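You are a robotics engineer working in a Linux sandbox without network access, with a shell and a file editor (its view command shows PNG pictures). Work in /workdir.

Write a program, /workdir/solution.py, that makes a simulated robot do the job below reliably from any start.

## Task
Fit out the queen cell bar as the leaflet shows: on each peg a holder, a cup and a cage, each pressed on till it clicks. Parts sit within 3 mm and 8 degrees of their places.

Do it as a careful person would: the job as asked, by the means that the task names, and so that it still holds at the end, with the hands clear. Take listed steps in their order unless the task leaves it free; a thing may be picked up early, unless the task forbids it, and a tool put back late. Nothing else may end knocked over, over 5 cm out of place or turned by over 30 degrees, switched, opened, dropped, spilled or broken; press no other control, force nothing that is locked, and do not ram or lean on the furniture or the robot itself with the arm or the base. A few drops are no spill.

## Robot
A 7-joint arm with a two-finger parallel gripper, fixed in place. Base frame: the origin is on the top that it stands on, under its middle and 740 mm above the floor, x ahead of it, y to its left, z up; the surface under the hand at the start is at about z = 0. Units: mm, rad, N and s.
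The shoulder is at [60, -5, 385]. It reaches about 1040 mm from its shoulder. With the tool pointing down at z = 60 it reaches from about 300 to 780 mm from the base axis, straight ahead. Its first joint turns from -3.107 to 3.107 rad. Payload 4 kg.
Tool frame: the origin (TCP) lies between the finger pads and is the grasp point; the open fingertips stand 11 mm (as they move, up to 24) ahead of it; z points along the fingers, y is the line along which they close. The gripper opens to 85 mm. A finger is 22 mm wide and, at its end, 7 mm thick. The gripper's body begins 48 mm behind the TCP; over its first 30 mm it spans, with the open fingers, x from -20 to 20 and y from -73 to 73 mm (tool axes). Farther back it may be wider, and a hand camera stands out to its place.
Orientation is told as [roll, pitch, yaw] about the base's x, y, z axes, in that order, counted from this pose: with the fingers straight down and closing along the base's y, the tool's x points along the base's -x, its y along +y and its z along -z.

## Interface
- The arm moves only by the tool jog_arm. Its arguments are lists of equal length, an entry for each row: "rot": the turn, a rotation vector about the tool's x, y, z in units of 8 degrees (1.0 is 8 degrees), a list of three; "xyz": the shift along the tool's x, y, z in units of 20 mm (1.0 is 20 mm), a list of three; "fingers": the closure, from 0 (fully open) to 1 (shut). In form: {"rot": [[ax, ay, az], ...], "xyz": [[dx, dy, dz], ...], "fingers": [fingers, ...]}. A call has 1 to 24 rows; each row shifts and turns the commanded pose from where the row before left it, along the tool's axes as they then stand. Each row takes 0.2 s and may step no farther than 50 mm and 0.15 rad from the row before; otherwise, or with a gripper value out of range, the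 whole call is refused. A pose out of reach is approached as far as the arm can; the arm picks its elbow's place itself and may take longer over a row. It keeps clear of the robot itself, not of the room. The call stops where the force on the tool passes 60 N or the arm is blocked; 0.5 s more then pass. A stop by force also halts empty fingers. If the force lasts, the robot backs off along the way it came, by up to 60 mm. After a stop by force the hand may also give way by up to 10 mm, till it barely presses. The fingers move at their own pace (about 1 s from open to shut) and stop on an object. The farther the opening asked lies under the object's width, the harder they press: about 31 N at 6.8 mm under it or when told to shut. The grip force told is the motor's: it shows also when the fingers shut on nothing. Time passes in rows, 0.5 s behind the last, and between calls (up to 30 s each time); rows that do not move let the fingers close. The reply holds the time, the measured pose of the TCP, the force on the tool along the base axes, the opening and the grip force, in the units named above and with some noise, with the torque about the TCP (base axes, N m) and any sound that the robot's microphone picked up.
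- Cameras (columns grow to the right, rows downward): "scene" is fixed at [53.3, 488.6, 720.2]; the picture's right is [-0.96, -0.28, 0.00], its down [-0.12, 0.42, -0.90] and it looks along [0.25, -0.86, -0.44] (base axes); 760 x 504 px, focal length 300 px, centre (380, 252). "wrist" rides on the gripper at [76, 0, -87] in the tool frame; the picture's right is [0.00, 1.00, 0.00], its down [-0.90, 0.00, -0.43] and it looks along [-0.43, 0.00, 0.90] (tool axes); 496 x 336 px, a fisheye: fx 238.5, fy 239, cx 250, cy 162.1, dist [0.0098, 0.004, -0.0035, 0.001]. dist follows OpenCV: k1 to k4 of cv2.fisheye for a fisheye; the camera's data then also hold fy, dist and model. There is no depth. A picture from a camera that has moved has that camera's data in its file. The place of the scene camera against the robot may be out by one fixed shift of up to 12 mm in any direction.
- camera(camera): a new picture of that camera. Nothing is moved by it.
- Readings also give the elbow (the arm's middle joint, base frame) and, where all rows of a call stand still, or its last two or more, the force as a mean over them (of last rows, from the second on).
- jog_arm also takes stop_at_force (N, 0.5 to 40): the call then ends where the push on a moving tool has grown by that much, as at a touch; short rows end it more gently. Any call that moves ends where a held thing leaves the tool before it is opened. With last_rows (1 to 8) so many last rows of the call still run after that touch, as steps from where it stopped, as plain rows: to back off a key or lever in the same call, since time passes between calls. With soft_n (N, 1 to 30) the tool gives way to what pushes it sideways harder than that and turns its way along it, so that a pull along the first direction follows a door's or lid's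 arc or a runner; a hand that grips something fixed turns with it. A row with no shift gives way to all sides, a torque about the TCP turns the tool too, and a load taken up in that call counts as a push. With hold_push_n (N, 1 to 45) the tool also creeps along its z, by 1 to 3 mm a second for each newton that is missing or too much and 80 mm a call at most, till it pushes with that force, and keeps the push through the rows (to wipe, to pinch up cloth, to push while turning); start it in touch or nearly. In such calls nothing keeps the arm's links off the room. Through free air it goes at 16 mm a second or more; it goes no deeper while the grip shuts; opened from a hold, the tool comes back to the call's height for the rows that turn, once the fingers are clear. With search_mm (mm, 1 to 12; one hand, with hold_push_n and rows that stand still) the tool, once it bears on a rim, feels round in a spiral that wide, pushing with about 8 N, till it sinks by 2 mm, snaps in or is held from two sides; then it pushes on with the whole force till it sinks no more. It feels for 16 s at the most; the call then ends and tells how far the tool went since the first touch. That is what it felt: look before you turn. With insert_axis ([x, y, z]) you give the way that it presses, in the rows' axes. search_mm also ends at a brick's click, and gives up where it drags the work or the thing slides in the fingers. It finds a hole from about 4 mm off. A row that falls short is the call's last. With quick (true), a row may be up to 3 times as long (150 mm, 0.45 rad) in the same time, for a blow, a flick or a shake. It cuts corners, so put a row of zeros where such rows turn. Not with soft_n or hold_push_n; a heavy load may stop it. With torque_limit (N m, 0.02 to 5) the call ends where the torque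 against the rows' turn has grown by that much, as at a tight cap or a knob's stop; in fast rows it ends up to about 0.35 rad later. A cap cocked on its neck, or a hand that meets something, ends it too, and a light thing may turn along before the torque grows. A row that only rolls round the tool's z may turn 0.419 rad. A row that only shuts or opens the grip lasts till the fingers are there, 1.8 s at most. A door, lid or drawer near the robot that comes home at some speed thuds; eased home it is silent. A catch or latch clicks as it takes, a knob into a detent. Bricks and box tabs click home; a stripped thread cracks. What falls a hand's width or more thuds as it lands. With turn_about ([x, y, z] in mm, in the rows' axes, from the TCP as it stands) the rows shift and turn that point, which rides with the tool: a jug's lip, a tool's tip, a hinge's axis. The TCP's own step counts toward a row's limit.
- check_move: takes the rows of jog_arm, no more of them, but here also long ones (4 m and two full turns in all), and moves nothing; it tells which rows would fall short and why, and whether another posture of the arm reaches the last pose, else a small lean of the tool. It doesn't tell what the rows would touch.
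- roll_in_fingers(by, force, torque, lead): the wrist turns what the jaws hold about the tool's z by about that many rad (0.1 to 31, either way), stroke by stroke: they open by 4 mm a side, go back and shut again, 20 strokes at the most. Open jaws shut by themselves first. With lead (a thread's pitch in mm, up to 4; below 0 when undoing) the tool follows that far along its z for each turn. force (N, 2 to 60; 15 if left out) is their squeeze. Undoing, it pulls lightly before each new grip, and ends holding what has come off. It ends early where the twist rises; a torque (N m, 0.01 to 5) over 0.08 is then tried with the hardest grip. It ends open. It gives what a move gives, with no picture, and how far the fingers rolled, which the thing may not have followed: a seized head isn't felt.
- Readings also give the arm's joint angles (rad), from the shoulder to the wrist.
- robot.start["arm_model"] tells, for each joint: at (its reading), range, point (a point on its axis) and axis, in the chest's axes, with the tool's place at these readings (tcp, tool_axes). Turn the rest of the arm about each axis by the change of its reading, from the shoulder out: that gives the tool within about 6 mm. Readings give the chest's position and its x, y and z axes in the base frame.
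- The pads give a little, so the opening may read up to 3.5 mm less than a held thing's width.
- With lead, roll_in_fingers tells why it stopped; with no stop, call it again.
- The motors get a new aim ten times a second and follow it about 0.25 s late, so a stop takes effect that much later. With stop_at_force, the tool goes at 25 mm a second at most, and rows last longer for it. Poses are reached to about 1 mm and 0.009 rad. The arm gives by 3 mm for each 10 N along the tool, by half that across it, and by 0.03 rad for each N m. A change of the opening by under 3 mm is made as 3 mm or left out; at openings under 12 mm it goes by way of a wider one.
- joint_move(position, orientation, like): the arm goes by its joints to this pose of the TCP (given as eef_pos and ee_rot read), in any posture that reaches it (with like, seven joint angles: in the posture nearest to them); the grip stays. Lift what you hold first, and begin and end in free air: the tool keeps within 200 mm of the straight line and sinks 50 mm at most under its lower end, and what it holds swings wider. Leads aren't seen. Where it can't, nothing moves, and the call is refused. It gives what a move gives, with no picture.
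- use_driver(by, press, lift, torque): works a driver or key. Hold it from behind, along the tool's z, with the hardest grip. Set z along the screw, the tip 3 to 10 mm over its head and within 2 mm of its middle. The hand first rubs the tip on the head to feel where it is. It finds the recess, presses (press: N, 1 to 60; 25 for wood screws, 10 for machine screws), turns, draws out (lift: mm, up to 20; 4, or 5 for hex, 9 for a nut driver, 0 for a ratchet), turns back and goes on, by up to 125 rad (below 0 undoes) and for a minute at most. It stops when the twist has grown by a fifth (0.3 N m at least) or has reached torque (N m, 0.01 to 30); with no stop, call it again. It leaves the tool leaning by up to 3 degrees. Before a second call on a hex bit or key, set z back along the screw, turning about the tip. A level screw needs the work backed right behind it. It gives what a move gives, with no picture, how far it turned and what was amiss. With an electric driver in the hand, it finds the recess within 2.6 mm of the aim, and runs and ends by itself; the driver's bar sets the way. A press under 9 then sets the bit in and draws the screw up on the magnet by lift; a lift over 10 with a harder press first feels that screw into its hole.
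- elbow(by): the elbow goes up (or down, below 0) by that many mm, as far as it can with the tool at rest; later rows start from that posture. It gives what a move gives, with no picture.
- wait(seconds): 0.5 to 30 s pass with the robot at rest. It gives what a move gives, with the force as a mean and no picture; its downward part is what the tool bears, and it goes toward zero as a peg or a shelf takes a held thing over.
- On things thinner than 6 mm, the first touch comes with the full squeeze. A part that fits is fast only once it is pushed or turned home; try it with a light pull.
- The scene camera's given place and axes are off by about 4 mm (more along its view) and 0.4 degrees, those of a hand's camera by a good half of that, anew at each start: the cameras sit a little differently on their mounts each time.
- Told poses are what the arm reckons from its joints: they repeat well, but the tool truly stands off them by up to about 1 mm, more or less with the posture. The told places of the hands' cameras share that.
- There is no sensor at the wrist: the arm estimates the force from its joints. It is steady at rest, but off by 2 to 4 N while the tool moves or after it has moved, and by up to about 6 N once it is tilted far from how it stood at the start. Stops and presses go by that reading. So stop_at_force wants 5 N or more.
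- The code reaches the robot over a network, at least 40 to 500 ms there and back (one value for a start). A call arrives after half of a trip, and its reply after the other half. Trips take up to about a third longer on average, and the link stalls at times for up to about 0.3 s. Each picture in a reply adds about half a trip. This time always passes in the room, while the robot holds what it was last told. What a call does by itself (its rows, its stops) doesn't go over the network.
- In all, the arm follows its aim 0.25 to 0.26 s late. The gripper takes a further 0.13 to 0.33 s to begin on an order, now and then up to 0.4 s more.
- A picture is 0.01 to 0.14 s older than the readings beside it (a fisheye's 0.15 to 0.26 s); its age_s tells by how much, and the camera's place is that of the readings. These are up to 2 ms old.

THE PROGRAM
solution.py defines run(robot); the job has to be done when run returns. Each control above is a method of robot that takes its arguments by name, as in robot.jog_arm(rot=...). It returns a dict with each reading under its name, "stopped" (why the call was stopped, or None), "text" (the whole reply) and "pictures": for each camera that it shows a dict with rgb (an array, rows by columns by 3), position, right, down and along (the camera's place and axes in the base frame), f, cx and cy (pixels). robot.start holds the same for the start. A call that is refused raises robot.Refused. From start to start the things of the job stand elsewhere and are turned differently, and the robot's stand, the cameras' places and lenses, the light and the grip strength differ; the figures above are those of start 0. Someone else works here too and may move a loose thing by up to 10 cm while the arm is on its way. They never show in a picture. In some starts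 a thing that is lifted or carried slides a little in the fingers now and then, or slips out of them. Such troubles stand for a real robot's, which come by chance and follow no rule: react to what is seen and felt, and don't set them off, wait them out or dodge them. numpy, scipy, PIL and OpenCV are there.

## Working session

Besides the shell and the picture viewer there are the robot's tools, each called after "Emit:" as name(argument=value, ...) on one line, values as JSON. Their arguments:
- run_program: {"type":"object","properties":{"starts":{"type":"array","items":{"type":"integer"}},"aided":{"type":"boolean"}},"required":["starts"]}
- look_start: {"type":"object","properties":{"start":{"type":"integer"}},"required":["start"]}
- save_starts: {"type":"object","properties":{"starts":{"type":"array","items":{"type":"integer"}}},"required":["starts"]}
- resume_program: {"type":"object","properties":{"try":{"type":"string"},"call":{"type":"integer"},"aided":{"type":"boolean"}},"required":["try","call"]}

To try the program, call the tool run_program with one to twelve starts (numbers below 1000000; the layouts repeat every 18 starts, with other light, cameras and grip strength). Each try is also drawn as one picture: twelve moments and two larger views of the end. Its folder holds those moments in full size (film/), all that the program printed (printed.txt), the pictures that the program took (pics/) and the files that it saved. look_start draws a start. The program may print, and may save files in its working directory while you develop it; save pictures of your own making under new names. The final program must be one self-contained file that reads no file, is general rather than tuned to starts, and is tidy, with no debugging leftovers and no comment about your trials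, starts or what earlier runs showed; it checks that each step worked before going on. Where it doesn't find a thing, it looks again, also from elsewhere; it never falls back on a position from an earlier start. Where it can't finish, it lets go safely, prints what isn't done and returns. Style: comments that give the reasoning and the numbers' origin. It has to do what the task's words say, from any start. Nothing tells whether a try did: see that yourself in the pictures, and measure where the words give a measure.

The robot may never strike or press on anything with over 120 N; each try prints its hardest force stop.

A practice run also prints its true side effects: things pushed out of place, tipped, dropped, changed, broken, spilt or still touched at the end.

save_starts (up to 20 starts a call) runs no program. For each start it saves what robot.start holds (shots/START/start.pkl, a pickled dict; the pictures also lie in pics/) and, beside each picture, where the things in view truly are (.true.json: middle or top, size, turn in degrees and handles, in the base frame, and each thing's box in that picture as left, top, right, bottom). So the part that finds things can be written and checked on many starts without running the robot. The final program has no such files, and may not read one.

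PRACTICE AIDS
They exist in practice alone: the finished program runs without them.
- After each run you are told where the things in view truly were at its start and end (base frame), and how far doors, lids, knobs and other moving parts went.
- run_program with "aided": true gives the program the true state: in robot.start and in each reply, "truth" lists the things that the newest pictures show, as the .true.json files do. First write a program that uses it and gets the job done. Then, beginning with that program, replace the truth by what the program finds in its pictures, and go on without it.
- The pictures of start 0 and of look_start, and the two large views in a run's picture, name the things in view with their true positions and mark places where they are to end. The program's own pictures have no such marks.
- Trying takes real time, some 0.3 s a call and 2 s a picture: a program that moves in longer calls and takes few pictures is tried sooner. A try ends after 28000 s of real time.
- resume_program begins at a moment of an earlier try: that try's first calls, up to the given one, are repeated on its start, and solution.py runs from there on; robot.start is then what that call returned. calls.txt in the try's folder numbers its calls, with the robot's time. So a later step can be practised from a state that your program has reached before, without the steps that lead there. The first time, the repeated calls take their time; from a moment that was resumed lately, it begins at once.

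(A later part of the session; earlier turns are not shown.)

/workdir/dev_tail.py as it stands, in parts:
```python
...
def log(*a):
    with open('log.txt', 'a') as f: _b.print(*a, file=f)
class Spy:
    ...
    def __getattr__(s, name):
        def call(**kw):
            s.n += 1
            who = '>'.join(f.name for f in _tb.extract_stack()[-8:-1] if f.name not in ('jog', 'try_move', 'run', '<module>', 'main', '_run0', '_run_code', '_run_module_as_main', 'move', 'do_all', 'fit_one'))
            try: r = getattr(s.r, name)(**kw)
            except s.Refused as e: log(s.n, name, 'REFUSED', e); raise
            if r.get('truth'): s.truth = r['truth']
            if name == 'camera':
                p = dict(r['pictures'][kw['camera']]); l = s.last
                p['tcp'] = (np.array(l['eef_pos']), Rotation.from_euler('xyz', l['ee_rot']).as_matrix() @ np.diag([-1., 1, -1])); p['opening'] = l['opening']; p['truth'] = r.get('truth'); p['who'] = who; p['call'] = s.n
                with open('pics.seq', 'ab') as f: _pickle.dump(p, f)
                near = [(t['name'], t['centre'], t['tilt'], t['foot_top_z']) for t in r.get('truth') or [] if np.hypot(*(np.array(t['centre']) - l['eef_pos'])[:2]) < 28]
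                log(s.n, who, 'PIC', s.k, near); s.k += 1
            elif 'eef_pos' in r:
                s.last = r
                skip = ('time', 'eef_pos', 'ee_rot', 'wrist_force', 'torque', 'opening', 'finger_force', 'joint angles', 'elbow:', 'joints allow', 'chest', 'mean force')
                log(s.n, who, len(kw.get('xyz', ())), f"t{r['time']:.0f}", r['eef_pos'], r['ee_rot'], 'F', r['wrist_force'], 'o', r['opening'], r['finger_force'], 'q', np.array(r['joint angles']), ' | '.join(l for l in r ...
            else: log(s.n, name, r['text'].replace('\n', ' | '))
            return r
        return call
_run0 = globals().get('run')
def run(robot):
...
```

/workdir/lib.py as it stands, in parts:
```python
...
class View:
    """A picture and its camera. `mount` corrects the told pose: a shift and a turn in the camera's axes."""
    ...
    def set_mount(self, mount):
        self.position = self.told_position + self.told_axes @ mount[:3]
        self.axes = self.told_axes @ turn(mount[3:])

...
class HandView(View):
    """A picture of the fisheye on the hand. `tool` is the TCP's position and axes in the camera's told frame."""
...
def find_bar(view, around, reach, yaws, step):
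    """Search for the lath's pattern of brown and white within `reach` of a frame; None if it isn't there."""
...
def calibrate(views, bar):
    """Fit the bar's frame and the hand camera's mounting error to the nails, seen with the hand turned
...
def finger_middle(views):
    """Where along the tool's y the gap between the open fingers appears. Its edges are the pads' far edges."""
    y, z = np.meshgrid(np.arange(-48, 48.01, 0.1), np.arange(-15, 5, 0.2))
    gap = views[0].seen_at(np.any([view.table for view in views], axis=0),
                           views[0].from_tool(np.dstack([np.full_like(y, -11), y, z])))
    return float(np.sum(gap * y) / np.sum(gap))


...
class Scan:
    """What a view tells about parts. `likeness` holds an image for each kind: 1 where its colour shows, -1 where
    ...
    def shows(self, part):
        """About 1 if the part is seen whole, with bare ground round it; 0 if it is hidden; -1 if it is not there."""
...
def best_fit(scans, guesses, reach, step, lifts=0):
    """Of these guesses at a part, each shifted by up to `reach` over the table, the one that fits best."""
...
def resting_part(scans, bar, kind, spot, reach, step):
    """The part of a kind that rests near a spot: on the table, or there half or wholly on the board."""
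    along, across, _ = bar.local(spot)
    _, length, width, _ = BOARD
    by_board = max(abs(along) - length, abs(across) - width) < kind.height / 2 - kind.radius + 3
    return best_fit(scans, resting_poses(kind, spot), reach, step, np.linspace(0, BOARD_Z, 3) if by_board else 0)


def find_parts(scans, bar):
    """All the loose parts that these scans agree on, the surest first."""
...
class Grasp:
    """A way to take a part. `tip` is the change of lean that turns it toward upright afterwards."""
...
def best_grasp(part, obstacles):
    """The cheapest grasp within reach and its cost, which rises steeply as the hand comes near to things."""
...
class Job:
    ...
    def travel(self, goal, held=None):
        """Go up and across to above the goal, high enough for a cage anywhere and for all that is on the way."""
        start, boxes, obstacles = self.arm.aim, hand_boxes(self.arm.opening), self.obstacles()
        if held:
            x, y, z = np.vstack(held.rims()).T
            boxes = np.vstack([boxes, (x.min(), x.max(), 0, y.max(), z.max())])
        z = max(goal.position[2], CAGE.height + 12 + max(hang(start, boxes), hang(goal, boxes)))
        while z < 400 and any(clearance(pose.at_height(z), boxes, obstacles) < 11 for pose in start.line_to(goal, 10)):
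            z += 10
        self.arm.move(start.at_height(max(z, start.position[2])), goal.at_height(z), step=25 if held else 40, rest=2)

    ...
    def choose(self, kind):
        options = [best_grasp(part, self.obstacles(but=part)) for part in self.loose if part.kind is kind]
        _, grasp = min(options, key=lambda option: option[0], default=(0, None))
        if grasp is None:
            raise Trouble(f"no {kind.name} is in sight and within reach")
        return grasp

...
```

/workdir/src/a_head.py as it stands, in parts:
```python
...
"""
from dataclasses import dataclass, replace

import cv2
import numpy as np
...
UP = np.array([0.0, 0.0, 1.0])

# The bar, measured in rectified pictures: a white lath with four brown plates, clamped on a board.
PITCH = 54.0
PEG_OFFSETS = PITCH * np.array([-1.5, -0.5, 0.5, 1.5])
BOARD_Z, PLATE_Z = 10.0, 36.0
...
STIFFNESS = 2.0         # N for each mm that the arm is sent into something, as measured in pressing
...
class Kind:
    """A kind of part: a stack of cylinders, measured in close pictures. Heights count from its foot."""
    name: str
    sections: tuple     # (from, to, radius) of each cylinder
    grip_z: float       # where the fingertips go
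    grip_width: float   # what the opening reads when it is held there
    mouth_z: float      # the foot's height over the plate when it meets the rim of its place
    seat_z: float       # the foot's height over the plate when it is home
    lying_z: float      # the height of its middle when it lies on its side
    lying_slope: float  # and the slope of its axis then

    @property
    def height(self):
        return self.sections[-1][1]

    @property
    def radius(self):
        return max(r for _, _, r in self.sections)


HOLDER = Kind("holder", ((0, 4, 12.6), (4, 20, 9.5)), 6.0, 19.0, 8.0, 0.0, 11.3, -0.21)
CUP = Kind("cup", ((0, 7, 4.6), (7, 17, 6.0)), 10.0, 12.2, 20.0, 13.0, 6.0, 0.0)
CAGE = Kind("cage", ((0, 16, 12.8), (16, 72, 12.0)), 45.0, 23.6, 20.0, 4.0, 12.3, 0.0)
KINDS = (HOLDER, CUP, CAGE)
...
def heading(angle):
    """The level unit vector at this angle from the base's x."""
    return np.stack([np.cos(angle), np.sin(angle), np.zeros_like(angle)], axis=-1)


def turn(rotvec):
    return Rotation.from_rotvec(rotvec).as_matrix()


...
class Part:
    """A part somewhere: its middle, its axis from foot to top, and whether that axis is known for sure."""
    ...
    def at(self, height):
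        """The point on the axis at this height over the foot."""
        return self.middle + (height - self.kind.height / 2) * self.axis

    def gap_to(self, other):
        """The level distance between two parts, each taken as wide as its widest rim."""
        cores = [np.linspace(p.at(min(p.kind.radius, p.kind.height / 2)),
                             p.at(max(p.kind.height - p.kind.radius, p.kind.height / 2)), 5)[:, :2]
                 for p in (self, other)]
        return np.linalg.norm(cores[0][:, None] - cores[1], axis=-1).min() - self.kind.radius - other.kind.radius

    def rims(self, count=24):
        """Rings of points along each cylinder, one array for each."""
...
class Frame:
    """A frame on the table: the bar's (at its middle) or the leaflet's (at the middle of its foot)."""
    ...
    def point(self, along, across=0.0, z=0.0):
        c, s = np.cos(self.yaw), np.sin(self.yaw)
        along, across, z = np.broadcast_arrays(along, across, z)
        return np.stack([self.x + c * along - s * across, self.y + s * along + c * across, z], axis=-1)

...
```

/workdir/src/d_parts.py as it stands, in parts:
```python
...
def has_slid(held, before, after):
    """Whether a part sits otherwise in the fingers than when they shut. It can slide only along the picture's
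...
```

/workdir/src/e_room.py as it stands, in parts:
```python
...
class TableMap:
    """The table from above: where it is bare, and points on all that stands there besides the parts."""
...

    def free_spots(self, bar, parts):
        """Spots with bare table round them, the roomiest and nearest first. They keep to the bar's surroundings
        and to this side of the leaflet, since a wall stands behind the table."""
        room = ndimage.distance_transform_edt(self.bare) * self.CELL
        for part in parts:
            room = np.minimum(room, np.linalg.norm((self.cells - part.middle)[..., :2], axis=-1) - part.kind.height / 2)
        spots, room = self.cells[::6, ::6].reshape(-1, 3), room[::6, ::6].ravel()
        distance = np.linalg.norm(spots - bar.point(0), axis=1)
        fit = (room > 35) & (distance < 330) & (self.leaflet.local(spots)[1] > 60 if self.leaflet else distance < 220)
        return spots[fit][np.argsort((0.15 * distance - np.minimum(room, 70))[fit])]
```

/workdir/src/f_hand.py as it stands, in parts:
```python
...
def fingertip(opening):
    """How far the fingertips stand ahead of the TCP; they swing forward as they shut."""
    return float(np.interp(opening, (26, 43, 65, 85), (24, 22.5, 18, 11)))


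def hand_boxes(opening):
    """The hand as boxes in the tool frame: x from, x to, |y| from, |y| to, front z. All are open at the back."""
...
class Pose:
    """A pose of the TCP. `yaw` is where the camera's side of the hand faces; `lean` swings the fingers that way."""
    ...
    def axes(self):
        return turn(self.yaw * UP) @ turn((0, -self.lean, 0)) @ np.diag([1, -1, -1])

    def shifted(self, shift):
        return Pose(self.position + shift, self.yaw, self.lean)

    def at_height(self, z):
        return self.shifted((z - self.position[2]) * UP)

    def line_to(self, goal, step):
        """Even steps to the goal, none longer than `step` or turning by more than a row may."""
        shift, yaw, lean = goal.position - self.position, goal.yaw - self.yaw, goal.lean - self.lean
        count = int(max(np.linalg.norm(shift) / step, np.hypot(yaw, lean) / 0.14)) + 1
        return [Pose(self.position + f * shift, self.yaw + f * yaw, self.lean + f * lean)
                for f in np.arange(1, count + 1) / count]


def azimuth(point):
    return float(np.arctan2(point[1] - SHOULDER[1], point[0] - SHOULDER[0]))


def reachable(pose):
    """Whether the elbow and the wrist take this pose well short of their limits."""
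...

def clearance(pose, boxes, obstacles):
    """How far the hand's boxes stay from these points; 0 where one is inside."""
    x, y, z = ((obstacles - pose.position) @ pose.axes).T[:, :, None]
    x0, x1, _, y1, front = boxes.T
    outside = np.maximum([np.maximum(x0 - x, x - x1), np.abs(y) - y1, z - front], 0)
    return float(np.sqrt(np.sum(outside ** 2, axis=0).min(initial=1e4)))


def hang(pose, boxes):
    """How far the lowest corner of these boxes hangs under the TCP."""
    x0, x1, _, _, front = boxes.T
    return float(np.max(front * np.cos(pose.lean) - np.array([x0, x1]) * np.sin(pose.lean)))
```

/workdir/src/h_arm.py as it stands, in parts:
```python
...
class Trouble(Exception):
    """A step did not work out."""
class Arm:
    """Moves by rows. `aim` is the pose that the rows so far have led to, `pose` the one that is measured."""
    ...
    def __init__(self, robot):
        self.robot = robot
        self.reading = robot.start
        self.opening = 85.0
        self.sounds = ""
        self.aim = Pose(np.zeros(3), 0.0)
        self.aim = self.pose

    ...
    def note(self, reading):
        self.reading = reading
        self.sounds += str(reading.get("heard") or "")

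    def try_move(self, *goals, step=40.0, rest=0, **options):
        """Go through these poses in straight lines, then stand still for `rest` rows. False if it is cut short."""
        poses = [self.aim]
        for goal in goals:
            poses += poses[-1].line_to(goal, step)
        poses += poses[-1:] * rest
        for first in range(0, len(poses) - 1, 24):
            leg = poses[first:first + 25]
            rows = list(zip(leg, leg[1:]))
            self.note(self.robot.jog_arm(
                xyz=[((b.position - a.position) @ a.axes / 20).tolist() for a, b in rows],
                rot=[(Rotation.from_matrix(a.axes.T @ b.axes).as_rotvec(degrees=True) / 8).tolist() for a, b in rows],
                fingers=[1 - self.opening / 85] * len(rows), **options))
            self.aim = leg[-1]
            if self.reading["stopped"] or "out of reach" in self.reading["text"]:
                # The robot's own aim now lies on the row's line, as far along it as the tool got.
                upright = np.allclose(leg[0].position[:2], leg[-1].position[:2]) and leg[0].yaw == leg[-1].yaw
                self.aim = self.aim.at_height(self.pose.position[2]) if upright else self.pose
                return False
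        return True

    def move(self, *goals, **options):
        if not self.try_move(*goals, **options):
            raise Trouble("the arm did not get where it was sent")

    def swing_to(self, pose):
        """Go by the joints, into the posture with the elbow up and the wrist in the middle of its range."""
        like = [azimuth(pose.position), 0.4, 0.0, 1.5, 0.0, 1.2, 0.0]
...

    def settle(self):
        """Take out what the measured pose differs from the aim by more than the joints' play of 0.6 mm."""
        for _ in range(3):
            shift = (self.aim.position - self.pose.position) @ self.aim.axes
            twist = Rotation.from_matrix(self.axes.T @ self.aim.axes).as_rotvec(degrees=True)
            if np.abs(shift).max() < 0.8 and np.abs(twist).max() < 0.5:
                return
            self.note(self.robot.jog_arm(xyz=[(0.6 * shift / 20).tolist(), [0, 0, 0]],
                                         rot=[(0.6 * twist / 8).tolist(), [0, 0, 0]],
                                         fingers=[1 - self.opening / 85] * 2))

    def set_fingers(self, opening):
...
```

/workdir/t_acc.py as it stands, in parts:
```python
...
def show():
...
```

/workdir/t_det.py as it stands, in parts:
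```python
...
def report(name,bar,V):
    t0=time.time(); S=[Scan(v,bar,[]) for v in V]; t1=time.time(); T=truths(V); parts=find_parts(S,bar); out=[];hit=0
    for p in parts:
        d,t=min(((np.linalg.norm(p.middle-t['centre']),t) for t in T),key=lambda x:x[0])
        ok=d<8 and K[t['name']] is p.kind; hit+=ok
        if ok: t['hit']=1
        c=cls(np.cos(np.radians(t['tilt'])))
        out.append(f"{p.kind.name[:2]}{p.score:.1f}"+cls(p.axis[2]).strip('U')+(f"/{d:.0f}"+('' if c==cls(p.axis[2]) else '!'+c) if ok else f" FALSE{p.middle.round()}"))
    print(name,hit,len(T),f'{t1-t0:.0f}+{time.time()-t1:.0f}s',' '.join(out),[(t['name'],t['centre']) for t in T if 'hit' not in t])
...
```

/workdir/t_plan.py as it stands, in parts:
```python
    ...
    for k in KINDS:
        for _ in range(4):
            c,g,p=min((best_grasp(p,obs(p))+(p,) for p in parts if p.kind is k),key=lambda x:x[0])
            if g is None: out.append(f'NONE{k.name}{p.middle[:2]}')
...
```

```bash
cd /workdir && python - <<'E'
s=open('/workdir/src/h_arm.py').read()
s=s.replace('''                # The robot's own aim now lies on the row's line, as far along it as the tool got.
                upright = np.allclose(leg[0].position[:2], leg[-1].position[:2]) and leg[0].yaw == leg[-1].yaw
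                self.aim = self.aim.at_height(self.pose.position[2]) if upright else self.pose
''','''                # After a touch on the way down, the robot's own aim stays on that line; else it is where the tool is.
                touched = "row's line" in self.reading["text"]
                self.aim = self.aim.at_height(self.height) if touched else self.pose
''')
s=s.replace('''    @property
    def gap(self):''','''    @property
    def height(self):
        return self.reading["eef_pos"][2]

    @property
    def gap(self):''')
s=s.replace('''        self.sounds = ""
''','''        self.snaps = 0
''')
s=s.replace('''        self.sounds += str(reading.get("heard") or "")
''','''        # A part snaps as it goes home and pops if it is pulled out again.
        heard = str(reading.get("heard"))
        self.snaps += heard.count("snap") - heard.count("pop")
''')
s=s.replace('''            raise Trouble("the arm did not get where it was sent")
''','''            raise Trouble(f"a move was cut short ({self.reading['stopped'] or 'out of reach'})")

    def lower(self, z, step=1.0):
        """Go straight down to this height or till the tool touches. 6 N is just over the force reading's drift."""
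        self.try_move(self.aim.at_height(z), step=step, stop_at_force=6)
''')
s=s.replace("        for _ in range(3):\n            shift","        for _ in range(4):\n            shift")
open('/workdir/src/h_arm.py','w').write(s)
E
cat > src/j_job.py <<'E'


# ----------------------------------------------------------------------------------------------- the job

# Places to look from: along and across the bar, height, quarter turns from the bar's direction, lean.
# The high ones show all the table round the bar twice or more; the low ones show the nails from three sides.
OVER_BAR = (-20, 0, 300, 0, 0)
FIRST_ROUND = ((-170, 0, 240, 0, 0), (-130, 50, 260, -1, 0), (-30, 10, 120, -1, 0), (130, 50, 260, -1, 0),
               (220, 0, 260, 0, 0.4), (20, 0, 120, 0, 0), (-60, 0, 120, 0, 0), (30, -10, 120, 1, 0),
               (130, -50, 260, 1, 0), (-130, -50, 260, 1, 0))
HIGH_ROUND = (OVER_BAR, *(viewpoint for viewpoint in FIRST_ROUND if viewpoint[2] > 200))
WIDE_ROUND = ((-170, 170, 160, 1, 0), (0, 190, 160, 1, 0.3), (160, 160, 160, 0.5, 0.3), (0, -10, 130, 1, 0),
              (200, -60, 160, -0.5, 0.3), (70, -60, 160, -1, 0), (0, 10, 130, -1, 0), (-110, -60, 160, -1, 0))


class Job:
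    def __init__(self, robot):
        self.robot = robot
        self.arm = Arm(robot)
        camera = View(robot.start["pictures"]["wrist"])
        self.tool = ((self.arm.pose.position - camera.position) @ camera.axes, camera.axes.T @ self.arm.axes)
        self.mount = np.zeros(6)
        self.bar = self.table = None
        self.loose, self.fitted = [], []
        self.held = None        # the part in the hand, in the tool frame
        self.grasp = None       # how it was taken
        self.grip_view = None   # and how it looked then

    # ---- looking

    def look(self):
        return HandView(self.robot.camera(camera="wrist")["pictures"]["wrist"], self.mount, self.tool, self.arm.gap)

    def viewpoint(self, along, across, z, quarters, lean):
        return Pose(self.bar.point(along, across, z), self.bar.yaw + quarters * np.pi / 2, lean)

    def look_from(self, poses):
        views = []
        for pose in map(within_reach, poses):
            if self.table:
                self.travel(pose, opening=85)
            else:
                self.arm.move(pose, rest=3)
            views.append(self.look())
        return views

    def locate_bar(self):
        """Find the bar roughly in the scene picture or else from above, then to a millimetre with the hand camera."""
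        arm, high = self.arm, 390.0     # well over the leaflet
        anywhere = (Frame(450, 130, 0), 450, np.radians(np.arange(-90, 90, 4)), 3.0)
        arm.move(arm.aim.at_height(high))
        bar = find_bar(View(self.robot.camera(camera="scene")["pictures"]["scene"]), *anywhere)
        above = (bar or anywhere[0]).point(0, 0, high)
        arm.move(Pose(above, arm.aim.yaw + azimuth(above) - azimuth(arm.aim.position)))
        arm.swing_to(Pose(above, azimuth(above)))
        self.bar = bar or find_bar(self.look(), *anywhere)
        for viewpoint in (OVER_BAR, (-40, 0, 220, 0, 0)) if self.bar else ():
            view, = self.look_from([self.viewpoint(*viewpoint)])
            bar = find_bar(view, self.bar, 50, np.radians(np.arange(-8, 8.1, 1)), 1.0)
            if bar:
                self.bar = bar
                return view
        raise Trouble("the bar is not in sight")

    def first_survey(self):
        views = [self.locate_bar()]
        for shift in (0, 20):
            views += self.look_from(self.viewpoint(*point).shifted(shift * np.ones(3)) for point in FIRST_ROUND)
            calibration = calibrate([view for view in views if view.position[2] < 250], self.bar)
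            if calibration:
                break
        else:
            raise Trouble("the nails on the bar can't be made out")
        bar, self.mount = calibration
        # The arm's own errors leave up to 1 mm across the fingers, which the fingers themselves show.
        views[0].set_mount(self.mount)
        across = finger_middle(views)
        self.mount[0] -= across
        self.bar = Frame(*bar.point(0, across)[:2], bar.yaw)
        for view in views:
            view.set_mount(self.mount)
        self.survey(views)

    def survey(self, views):
        """Map the table and the loose parts from these views, and from more if a part is missing."""
        self.map_table(views)
        if any(map(self.missing, KINDS)):
            self.map_table(views + self.look_from(self.viewpoint(*point) for point in WIDE_ROUND))

    def map_table(self, views):
        scans = [Scan(view, self.bar, self.fitted) for view in views]
        before, self.loose = self.loose, []
        for part in find_parts(scans, self.bar):
            if self.missing(part.kind):
                # At first the parts stand as they were laid out. One that turns up later may have tumbled.
                part.sure = self.table is None and part.ready
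                same = (old for old in before if old.kind is part.kind and np.linalg.norm(old.middle - part.middle) < 5)
                self.loose.append(next(same, part))
        self.table = TableMap(scans, self.bar, self.loose)

    def missing(self, kind):
        return len(PEG_OFFSETS) - sum(part.kind is kind for part in self.loose + self.fitted)

    def others(self, part):
        return [other for other in self.loose + self.fitted if other is not part]

    def examine(self, part):
        """Look closely from three sides how a part rests."""
        yaws = azimuth(part.middle) + np.array([-1.9, 0, 1.9])
        views = self.look_from(Pose(part.middle + 50 * heading(yaw), yaw).at_height(100) for yaw in yaws)
        self.loose.remove(part)
        scans = [Scan(view, self.bar, self.loose + self.fitted) for view in views]
        part = resting_part(scans, self.bar, part.kind, part.middle)
        if sum(scan.shows(part) for scan in scans) < 0.2:
            raise Trouble(f"the {part.kind.name} is not where it seemed to be")
        self.loose.append(replace(part, sure=True))

    def check_unmoved(self, view, parts):
        """A part that someone has moved could be anywhere, also in the hand's way."""
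        scan = Scan(view, self.bar, self.fitted)
        for part in parts:
            if scan.shows(part) < -0.7:
                self.loose.remove(part)
                raise Trouble(f"a {part.kind.name} is not where it was")

    # ---- moving

    def obstacles(self, but=None):
        return np.vstack([self.table.obstacles] + [rim for part in self.others(but) for rim in part.rims()])

    def travel(self, goal, opening=None):
        """Go up and across to above the goal, high enough for a cage anywhere and for all that is on the way."""
        arm, start, obstacles = self.arm, self.arm.aim, self.obstacles()
        opening = opening or arm.opening
        boxes = np.vstack([hand_boxes(arm.gap), hand_boxes(opening)])
        if self.held:
            x, y, z = np.vstack(self.held.rims()).T
            boxes = np.vstack([boxes, (x.min(), x.max(), 0, y.max(), z.max())])
        z = max(goal.position[2], CAGE.height + 12 + max(hang(start, boxes), hang(goal, boxes)))
        while z < 400 and any(clearance(pose.at_height(z), boxes, obstacles) < 11 for pose in start.line_to(goal, 10)):
            z += 10
        raised = start.at_height(max(z, start.position[2]))
        if opening != arm.opening and start.position[2] < z - 15:       # the fingers may still be among things
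            arm.move(raised)
        arm.opening = opening
        arm.move(raised, goal.at_height(z), step=25 if self.held else 40, rest=3)

    # ---- taking and putting down

    def choose(self, kind):
        """The best grasp of a part of this kind or, if all are hemmed in, of a part that is in their way."""
        wanted = [part for part in self.loose if part.kind is kind]
        in_the_way = [part for part in self.loose if any(part.gap_to(other) < 50 for other in wanted)]
        for parts in (wanted, in_the_way):
            options = [best_grasp(part, self.obstacles(but=part)) for part in parts]
            _, grasp = min(options, key=lambda option: option[0], default=(0, None))
            if grasp:
                return grasp
        raise Trouble(f"no {kind.name} is in sight and within reach")

    def take(self, grasp):
        arm, part, name = self.arm, grasp.part, grasp.part.kind.name
        self.travel(grasp.pose, grasp.opening)
        view = self.look()
        self.check_unmoved(view, [other for other in self.loose if other is not part])
        self.loose.remove(part)
        scan = Scan(view, self.bar, self.others(part), any_colour=True)
        grasp.part = best_fit([scan], [best_fit([scan], [part], 10, 1)], 2, 0.25)
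        if scan.shows(grasp.part) < -0.2 or np.linalg.norm(grasp.part.middle - part.middle) > 9:
            raise Trouble(f"the {name} is not where it was")
        part, pose = grasp.part, grasp.pose
        arm.move(pose.at_height(arm.aim.position[2]))
        arm.lower(pose.position[2], step=5)
        if arm.height > pose.position[2] + 3:
            raise Trouble(f"the fingers met something on the way to the {name}")
        arm.settle()
        # Down here the hand's shade blurs the part's edges, so this look only tells whether it is still there.
        if Scan(self.look(), self.bar, self.others(part), any_colour=True).shows(part) < -0.2:
            raise Trouble(f"the {name} is not between the fingers")
        arm.set_fingers(0)
        # An upright part's width reads the same within 0.8 mm. A fallen one only has to be got hold of.
        if abs(arm.gap - grasp.width) > 1.5 if part.ready else arm.gap < 5:
            arm.set_fingers(grasp.opening)
            raise Trouble(f"the fingers did not get the {name} as they should")
        self.held = Part(part.kind, (part.middle - arm.pose.position) @ arm.axes * (1, 0, 1), part.axis @ arm.axes,
                         sure=part.ready)
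        self.grasp, self.grip_view = grasp, self.look()

    def places(self):
        """Poses in which the held part can be put down, each with the part as it will then rest."""
        held, grasp, obstacles = self.held, self.grasp, self.obstacles()
        boxes = hand_boxes(grasp.opening)
        # Leaning far to one side would swing the elbow down toward the table.
        turns = np.radians([0, 30, -30] if grasp.tip else [0, 60, -60, 110, -110, 150, -150])
        for spot in self.table.free_spots(self.bar, self.loose):
            for yaw in azimuth(spot) + turns:
                pose = Pose(spot, yaw, grasp.lean + grasp.tip)
                drop = -(np.vstack(held.rims()) @ pose.axes[2]).min()
                part = Part(held.kind, spot + (drop + pose.axes[2] @ held.middle) * UP, pose.axes @ held.axis)
                pose = pose.shifted(-pose.axes @ held.middle).at_height(max(drop, hang(pose, boxes)))
                if reachable(pose) and reachable(pose.shifted(120 * UP)) and clearance(pose, boxes, obstacles) > 20:
                    yield pose, part if part.lying else replace(part, axis=np.sign(part.axis[2]) * UP, sure=held.sure)

    def put_down(self):
        """Put the held part on a free spot from which it can be taken in a better way."""
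        arm, obstacles = self.arm, self.obstacles()
        options = [(best_grasp(part, obstacles)[0] + 0.05 * rank, pose, part)
                   for rank, (pose, part) in enumerate(islice(self.places(), 80))]
        _, pose, part = min(options, key=lambda option: option[0], default=(0, self.grasp.pose, self.grasp.part))
        self.travel(pose)
        self.check_unmoved(self.look(), self.loose)
        arm.lower(pose.position[2] + 8, step=5)
        arm.lower(pose.position[2] - 4)
        if arm.height > pose.position[2] + 15:
            self.table.block(part.middle)
            raise Trouble(f"something is in the way where the {part.kind.name} was to be put down")
        arm.set_fingers(self.grasp.opening)
        self.held = None
        self.loose.append(part)

    # ---- fitting

    def press(self, free, lowest, snaps):
        """Push on in steps of 5 N till the part snaps. `free` is the force that was read in free air."""
        arm = self.arm
        aim, touch = arm.aim, arm.pose.position
        for _ in range(12):
            # Push fits take 24 N at most. After the snap, 15 N make sure that the part is right down.
            if arm.push - free > (15 if arm.snaps > snaps else 28) or arm.height < lowest:
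                break
            # Under load the arm also gives way sideways; steering against that keeps the push straight.
            arm.move(arm.aim.shifted(-5 / STIFFNESS * UP + (touch - arm.pose.position) * (0.7, 0.7, 0)), step=1)
        # A slight push is kept till the fingers are open, as a few newtons of pull would undo the snap.
        arm.move(aim.at_height(arm.height - 3 / STIFFNESS), step=3)

    def press_on(self, seat):
        """Carry the held part to its seat and press it on. True if it snapped home."""
        arm, kind, snaps = self.arm, seat.kind, self.arm.snaps
        home = Pose(seat.middle, self.bar.yaw)
        home = home.shifted(-home.axes @ self.held.middle)
        rim = home.position[2] + kind.stroke
        self.travel(home)
        arm.move(home.at_height(rim + 12), step=20, rest=2)
        arm.settle()
        if arm.gap < 5 or has_slid(self.held, self.grip_view, self.look()):
            raise Trouble(f"the {kind.name} has slid in the fingers")
        free = arm.push
        arm.lower(home.position[2] - 2)
        if rim - 1 < arm.height < rim + 3:
            arm.try_move(rest=2, hold_push_n=10, search_mm=3)
        if arm.height > rim - 1.5:
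            raise Trouble(f"the {kind.name} does not go on")
        self.press(free, home.position[2] - 1.5, snaps)
        arm.set_fingers(self.grasp.opening + 4)
        self.held = None
        arm.move(self.over(seat), step=20)
        return arm.snaps > snaps

    def over(self, seat):
        """The pose in which the fingertips just clear a part that stands on the rim of this seat."""
        return Pose(seat.at(seat.kind.height + seat.kind.stroke + 8 + fingertip(0)), self.bar.yaw)

    def thumb(self, seat):
        """Feel with the shut fingertips for a part that sits loosely on this seat, and press it. True if it snapped."""
        arm, snaps = self.arm, self.arm.snaps
        top = seat.at(seat.kind.height)[2] + fingertip(0)
        self.travel(self.over(seat))
        arm.set_fingers(0)
        arm.settle()
        free = arm.push
        arm.lower(top - 4)
        proud = arm.height - top
        if -2.5 < proud < seat.kind.stroke - 1.5:
            self.press(free, top - 2.5, snaps)
        arm.move(self.over(seat), step=10)
        if arm.snaps == snaps and proud > -2.5:         # it sits crooked, and has to come off again
            self.loose.append(replace(seat, middle=seat.middle + proud * UP, sure=True))
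        return arm.snaps > snaps

    def advance(self, seat):
        """Take one step toward filling a seat. True when its part is home."""
        for part in self.loose:
            if part.kind is seat.kind and not part.sure:
                self.examine(part)
                return False
        # A part that is nowhere on the table may have slipped from the fingers right on to its seat.
        if self.missing(seat.kind) and self.thumb(seat):
            return True
        self.take(self.choose(seat.kind))
        if self.grasp.direct and self.held.kind is seat.kind:
            return self.press_on(seat)
        self.put_down()
        return False

    def free_hand(self):
        """Put down what is still held, trying other spots if need be. The fingers never open in mid-air."""
        for _ in range(3):
            if self.held is None or self.arm.gap < 5:
                self.held = None
                return
            self.held.sure = False
            try:
                return self.put_down()
            except Trouble as trouble:
                print(trouble)
        raise Trouble(f"the {self.held.kind.name} in the hand can't be put down")

    def fill(self, seat):
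        troubles = 0
        for _ in range(24):     # one that has landed upside down takes about ten steps
            try:
                if self.advance(seat):
                    self.fitted.append(seat)
                    return
            except Trouble as trouble:
                troubles += 1
                if troubles > 6:
                    raise
                print(f"{trouble}; looking again")
                self.free_hand()
                self.survey(self.look_from(self.viewpoint(*point) for point in HIGH_ROUND))
        raise Trouble(f"no {seat.kind.name} would go on")

    def fit_out(self):
        self.first_survey()
        # The pegs are filled away from the robot, so that the camera never stands over a fitted cage.
        for kind in KINDS:
            for peg in PEG_OFFSETS:
                self.fill(Part(kind, self.bar.point(peg, 0, PLATE_Z + kind.seat_z + kind.height / 2), UP))

    def withdraw(self):
        """End with the hand empty and clear, and with a last check by ear and by eye."""
        if self.table:
            self.free_hand()
            view, = self.look_from([self.viewpoint(0, 60, 200, -1, 0)])
            scan = Scan(view, self.bar, [])
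            if self.arm.snaps < len(self.fitted) or any(scan.shows(p) < 0.1 for p in self.fitted if p.kind is CAGE):
                raise Trouble("a part that was fitted seems to have come loose")


def run(robot):
    job = Job(robot)
    for step in (job.fit_out, job.withdraw):
        try:
            step()
        except (Trouble, robot.Refused) as trouble:
            print(f"Not done: {trouble}")
    for kind in KINDS:
        print(f"{sum(part.kind is kind for part in job.fitted)} of {len(PEG_OFFSETS)} {kind.name}s are on")
E
python - <<'E'
s=open('/workdir/src/a_head.py').read()
s=s.replace("from dataclasses import dataclass, replace\n","from dataclasses import dataclass, replace\nfrom itertools import islice\n")
s=s.replace('''    mouth_z: float      # the foot's height over the plate when it meets the rim of its place
    seat_z: float       # the foot's height over the plate when it is home
''','''    seat_z: float       # the foot's height over the plate when it is home
    stroke: float       # how far it goes from the rim of its seat till it is home
''')
s=s.replace("6.0, 19.0, 8.0, 0.0,","6.0, 19.1, 0.0, 8.0,").replace("10.0, 12.2, 20.0, 13.0,","10.0, 12.2, 13.0, 7.0,").replace("45.0, 23.6, 20.0, 4.0,","45.0, 23.8, 4.0, 16.0,")
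open('/workdir/src/a_head.py','w').write(s)
s=open('/workdir/src/f_hand.py').read()
s=s.replace('''def clearance''','''def within_reach(pose):
    """The pose, shifted toward or away from the robot as far as is needed to reach it."""
    shifts = sorted(range(-300, 301, 10), key=abs)
    return next(filter(reachable, (pose.shifted(s * heading(azimuth(pose.position))) for s in shifts)), pose)


def clearance''')
open('/workdir/src/f_hand.py','w').write(s)
s=open('/workdir/src/e_room.py').read()
s=s.replace('''    def free_spots''','''    def block(self, spot):
        self.bare &= np.linalg.norm((self.cells - spot)[..., :2], axis=-1) > 60

    def free_spots''')
open('/workdir/src/e_room.py','w').write(s)
s=open('/workdir/dev_tail.py').read()
s=s.replace("'do_all', 'fit_one')","'fit_out', 'fill', 'advance', 'w', 'lower')").replace("extract_stack()[-8:-1]","extract_stack()[-10:-1]")
s=s.replace("_run0 = globals()",'''Part.__repr__ = lambda p: f"{p.kind.name}{p.middle}{(p.axis*10).round(1)}{'S' if p.sure else ''}"
Grasp.__repr__ = lambda g: f"G({g.part} {np.degrees([g.yaw, g.lean, g.tip])} {g.aside} {'E' if g.endwise else ''})"
def _wrap(cls, name, before=None, after=None):
    f = getattr(cls, name)
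    def w(s, *a, **k):
        if before: before(s, *a)
        r = f(s, *a, **k)
        if after: after(s, r, *a)
        return r
    setattr(cls, name, w)
def _cal(s, r, *a):
    log('MAP', s.table.leaflet, s.loose)
    _pickle.dump(((s.bar.x, s.bar.y, s.bar.yaw), s.mount, s.tool), open('cal.pkl', 'wb'))
_wrap(Job, 'map_table', after=_cal)
_wrap(Job, 'examine', lambda s, p: log('EXAMINE', p), lambda s, r, p: log('EXAMINED', s.loose[-1]))
_wrap(Job, 'take', lambda s, g: log('TAKE', g), lambda s, r, g: log('HELD', g.part, s.held))
_wrap(Job, 'put_down', after=lambda s, r: log('PUT', s.loose[-1]))
def _seat(s, seat): s._seat = seat
def _off(s):
    m = s.arm.pose.position + s.arm.axes @ s.held.middle if s.held else s.arm.pose.position - (24 + s._seat.kind.height / 2) * UP
    return (m - s._seat.middle) @ turn(s.bar.yaw * UP)
_wrap(Job, 'press_on', _seat); _wrap(Job, 'thumb', _seat, lambda s, r, seat: log('THUMB', r))
_wrap(Job, 'press', lambda s, *a: log('TOUCH', s._seat.kind.name, _off(s)), lambda s, r, f, l, n: log('PRESSED', s._seat.kind.name, s.arm.snaps - n, _off(s)))
def print(*a): log('SAY', *a); _b.print(*a)
_run0 = globals()''')
open('/workdir/dev_tail.py','w').write(s)
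E
sed -i 's/{p.score:.1f}/{sum(s.shows(p) for s in S):.1f}/' t_det.py; bash det.sh | grep -E "FALSE|\(|!|/[4-9]|rror"; python -m pyflakes lib.py 2>&1 | head
```

```text
013_start12 12 12 0+14s ho6.3L/1 ca5.5L/1 cu2.3L/5 []
013_start9 11 12 0+19s cu6.3L/1 cu5.7L/2 ho2.7V/3!L [('cell cup', [-728.0, 125.0, -734.0])]
python3.13: No module named pyflakes
```

```bash
cd /workdir && ls && wc -l src/*.py && cat build.sh && cat src/a_head.py src/b_view.py
```

```text
L
ba0.py
bar0.py
base.py
build.sh
cal.pkl
cal2.pkl
cam.py
data.py
det.sh
dev_tail.py
draw.py
lay.py
lib.py
mc.py
mont.py
mp.py
old
pics
rooms.pkl
runs
shots
solution.py
src
start0
summ.py
t_acc.py
t_board.py
t_cal.py
t_col.py
t_det.py
t_dim.py
t_ex.py
t_lat.py
t_lat2.py
t_m.py
t_plan.py
t_room.py
t_sl.py
t_slide.py
t_y.py
tmp
x1.py
x13.py
  149 src/a_head.py
  107 src/b_view.py
   82 src/c_bar.py
  158 src/d_parts.py
   67 src/e_room.py
   95 src/f_hand.py
   77 src/g_grasp.py
  101 src/h_arm.py
  349 src/j_job.py
 1185 total
#!/bin/bash
# build.sh -> lib.py (clean program); build.sh dev [extra] -> solution.py with logging; build.sh final -> clean solution.py
cd /workdir; cat src/[a-y]_*.py > lib.py
if [ "$1" = dev ]; then cat lib.py dev_tail.py $2 > solution.py; fi
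if [ "$1" = final ]; then cp lib.py solution.py; fi
"""Fit out the queen cell bar: four holders, then four cups, then four cages, as the leaflet numbers them.

The scene camera finds the bar roughly. The hand camera then measures the bar and its own mounting error
on the nail heads beside the pegs, and maps the table. Each part is looked at again just before it is
taken, lowered on to its place under a force guard, pressed till it snaps and looked at once more.
A part that can be taken only with a leaning hand (far off, close to the robot, or fallen over) is first
stood on a free spot and then taken from straight above.

Lengths are in mm, angles in rad and forces in N, all in the base frame unless a name says otherwise.
"""
from dataclasses import dataclass, replace
from itertools import islice

import cv2
import numpy as np
from scipy import ndimage
from scipy.optimize import least_squares
from scipy.spatial.transform import Rotation

UP = np.array([0.0, 0.0, 1.0])

# The bar, measured in rectified pictures: a white lath with four brown plates, clamped on a board.
PITCH = 54.0
PEG_OFFSETS = PITCH * np.array([-1.5, -0.5, 0.5, 1.5])
BOARD_Z, PLATE_Z = 10.0, 36.0
NAILS = np.array([[s + 10.0 * k, 9.0 * k] for s in PEG_OFFSETS for k in (-1, 1)])
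# Its outline as boxes: middle along the bar, half length, half width, height.
BOARD, LATH, CLAMPS = (0, 145, 35, BOARD_Z), (0, 124, 13, PLATE_Z), ((-120, 12, 21, 40), (120, 12, 21, 40))

# The leaflet is an A3 sheet that leans back on a stand.
LEAFLET_LENGTH, LEAFLET_LEAN = 420.0, np.radians(27)

# The arm, from its arm_model, and the plate that it stands on (ranges of x, y and z), from pictures.
SHOULDER = np.array([60.0, 0.0, 385.0])
UPPER_ARM, FOREARM, WRIST_TO_TCP = 420.8, 314.4, 309.5
ROBOT_PLATE = ((50, 130), (-115, 245), (80, 100))
PAD_WIDTH = 22.0
STIFFNESS = 2.0         # N for each mm that the arm is sent into something, as measured in pressing

# A fallen part is turned by taking it at this lean and leaning on by a right angle. At the one end the
# camera, at the other the wrist, just stays clear of the table.
QUARTER_TURN = (np.radians(-30), np.radians(90))


@dataclass(frozen=True)
class Kind:
    """A kind of part: a stack of cylinders, measured in close pictures. Heights count from its foot."""
    name: str
    sections: tuple     # (from, to, radius) of each cylinder
    grip_z: float       # where the fingertips go
    grip_width: float   # what the opening reads when it is held there
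    seat_z: float       # the foot's height over the plate when it is home
    stroke: float       # how far it goes from the rim of its seat till it is home
    lying_z: float      # the height of its middle when it lies on its side
    lying_slope: float  # and the slope of its axis then

    @property
    def height(self):
        return self.sections[-1][1]

    @property
    def radius(self):
        return max(r for _, _, r in self.sections)


HOLDER = Kind("holder", ((0, 4, 12.6), (4, 20, 9.5)), 6.0, 19.1, 0.0, 8.0, 11.3, -0.21)
CUP = Kind("cup", ((0, 7, 4.6), (7, 17, 6.0)), 10.0, 12.2, 13.0, 7.0, 6.0, 0.0)
CAGE = Kind("cage", ((0, 16, 12.8), (16, 72, 12.0)), 45.0, 23.8, 4.0, 16.0, 12.3, 0.0)
KINDS = (HOLDER, CUP, CAGE)


def unit(v):
    return v / (np.linalg.norm(v, axis=-1, keepdims=True) + 1e-12)


def heading(angle):
    """The level unit vector at this angle from the base's x."""
    return np.stack([np.cos(angle), np.sin(angle), np.zeros_like(angle)], axis=-1)


def turn(rotvec):
    return Rotation.from_rotvec(rotvec).as_matrix()


def grid(xs, ys, zs):
    """All the points with these coordinates; the corners of a box if there are two of each."""
    return np.stack(np.meshgrid(xs, ys, zs), axis=-1).reshape(-1, 3).astype(float)


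def nearest_turn(angle, near):
    """The angle, changed by whole turns so as to lie nearest to another."""
    return near + (angle - near + np.pi) % (2 * np.pi) - np.pi


@dataclass(eq=False)
class Part:
    """A part somewhere: its middle, its axis from foot to top, and whether that axis is known for sure."""
    kind: Kind
    middle: np.ndarray
    axis: np.ndarray
    sure: bool = False

    @property
    def lying(self):
        return abs(self.axis[2]) < 0.9

    @property
    def ready(self):
        """Whether it stands upright on the table."""
        return self.axis[2] > 0.9 and self.at(0)[2] < 3

    def at(self, height):
        """The point on the axis at this height over the foot."""
        return self.middle + (height - self.kind.height / 2) * self.axis

    def gap_to(self, other):
        """The level distance between two parts, each taken as wide as its widest rim."""
        cores = [np.linspace(p.at(min(p.kind.radius, p.kind.height / 2)),
                             p.at(max(p.kind.height - p.kind.radius, p.kind.height / 2)), 5)[:, :2]
                 for p in (self, other)]
        return np.linalg.norm(cores[0][:, None] - cores[1], axis=-1).min() - self.kind.radius - other.kind.radius

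    def rims(self, count=24):
        """Rings of points along each cylinder, one array for each."""
        u = unit(np.cross(self.axis, (0.6, 0.48, 0.64)))
        v = np.cross(self.axis, u)
        t = np.linspace(0, 2 * np.pi, count, endpoint=False)[:, None]
        circle = np.cos(t) * u + np.sin(t) * v
        return [np.vstack([self.at(h) + r * circle for h in np.linspace(low, high, 2 + (high - low) // 10)])
                for low, high, r in self.kind.sections]


@dataclass
class Frame:
    """A frame on the table: the bar's (at its middle) or the leaflet's (at the middle of its foot)."""
    x: float
    y: float
    yaw: float

    def point(self, along, across=0.0, z=0.0):
        c, s = np.cos(self.yaw), np.sin(self.yaw)
        along, across, z = np.broadcast_arrays(along, across, z)
        return np.stack([self.x + c * along - s * across, self.y + s * along + c * across, z], axis=-1)

    def local(self, points):
        """Along, across and height of points given in the base frame."""
        c, s = np.cos(self.yaw), np.sin(self.yaw)
        dx, dy = points[..., 0] - self.x, points[..., 1] - self.y
        return c * dx + s * dy, c * dy - s * dx, points[..., 2]


# ---------------------------------------------------------------------------------------------- pictures

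class View:
    """A picture and its camera. `mount` corrects the told pose: a shift and a turn in the camera's axes."""

    def __init__(self, picture, mount=np.zeros(6)):
        self.told_position = np.asarray(picture["position"], float)
        u, _, vt = np.linalg.svd(np.array([picture[k] for k in ("right", "down", "along")], float).T)
        self.told_axes = u @ vt
        self.set_mount(mount)
        self.focal = np.array([picture["f"], picture.get("fy", picture["f"])], float)
        self.centre = np.array([picture["cx"], picture["cy"]], float)
        self.rgb = np.asarray(picture["rgb"], np.float32) + 1
        self.rgb /= self.grey()

    def grey(self):
        return self.rgb.mean() / 2

    def set_mount(self, mount):
        self.position = self.told_position + self.told_axes @ mount[:3]
        self.axes = self.told_axes @ turn(mount[3:])

    def project(self, points):
        v = (points - self.position) @ self.axes
        return v[..., :2] / np.maximum(v[..., 2:], 1.0) * self.focal + self.centre

    def seen_at(self, image, points):
        """The values of an image of this view at points in space; 0 outside the picture."""
        return sample(image, self.project(points))


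class HandView(View):
    """A picture of the fisheye on the hand. `tool` is the TCP's position and axes in the camera's told frame."""

    def __init__(self, picture, mount, tool, opening):
        super().__init__(picture, mount)
        self.distortion = [*picture["dist"][::-1], 1.0]
        self.tool_position = self.told_position + self.told_axes @ tool[0]
        self.tool_axes = self.told_axes @ tool[1]
        self.opening = opening
        red, green, blue = cv2.split(np.log(cv2.GaussianBlur(self.rgb, (0, 0), 0.7)))
        self.warmth, self.yellowness = red - green, green - blue
        self.lit = ~grown(cv2.blur(self.rgb[..., 1], (5, 5)) < 0.4, 3)     # all but the black corners
        # The teal table's warmth is about -0.3; that of everything on it is 0 or more.
        self.table = self.lit & (self.warmth < -0.12)

    def grey(self):
        """The gripper's palm fills the bottom middle of every picture and serves as a grey card."""
        rows, columns = self.rgb.shape[:2]
        return self.rgb[rows - 12:, columns * 2 // 5:columns * 3 // 5].mean(axis=(0, 1))

    def from_tool(self, points):
        return self.tool_position + points @ self.tool_axes.T

    def stretch(self, theta):
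        return np.polyval(self.distortion, theta * theta)

    def project(self, points):
        v = (points - self.position) @ self.axes
        r = np.hypot(v[..., 0], v[..., 1]) + 1e-9
        theta = np.arctan2(r, v[..., 2])
        return v[..., :2] * (theta * self.stretch(theta) / r)[..., None] * self.focal + self.centre

    def on_level(self, pixels, z):
        """Where the rays through these pixels reach the height z."""
        m = (np.asarray(pixels, float) - self.centre) / self.focal
        r = np.linalg.norm(m, axis=-1, keepdims=True) + 1e-9
        theta = r / self.stretch(r / self.stretch(r))
        rays = np.concatenate([m / r * np.sin(theta), np.cos(theta)], axis=-1) @ self.axes.T
        return self.position + rays * (z - self.position[2]) / np.minimum(rays[..., 2:], -1e-3)

    def paint(self, bodies):
        """The mask of some convex bodies, each given by points on it."""
        return filled_hulls(map(self.project, bodies), self.lit.shape) > 0


def filled_hulls(point_sets, shape):
    mask = np.zeros(shape, np.float32)
    for pixels in point_sets:
        cv2.fillConvexPoly(mask, cv2.convexHull(np.round(pixels * 16).astype(np.int32)), 1, shift=4)
    return mask


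def sample(image, pixels):
    """An image's values at any array of pixels. OpenCV wants them in rows of limited length."""
    count = pixels.size // 2
    rows = np.zeros((count // 1024 + 1, 1024, 2), np.float32)
    rows.reshape(-1, 2)[:count] = pixels.reshape(-1, 2)
    values = cv2.remap(np.asarray(image, np.float32), rows, None, cv2.INTER_LINEAR)
    return values.reshape(-1, *image.shape[2:])[:count].reshape(pixels.shape[:-1] + image.shape[2:])


def grown(mask, pixels):
    kernel = cv2.getStructuringElement(cv2.MORPH_ELLIPSE, (2 * pixels + 1,) * 2)
    return cv2.dilate(mask.astype(np.uint8), kernel) > 0


def closed(mask):
    """The mask with its small holes filled."""
    return ~grown(~grown(mask, 2), 2)


def peak_offset(before, at, after):
    """Where a parabola through three evenly spaced values peaks, in steps from the middle one."""
    return np.clip(0.5 * (before - after) / np.minimum(before + after - 2 * at, -1e-9), -0.5, 0.5)
```

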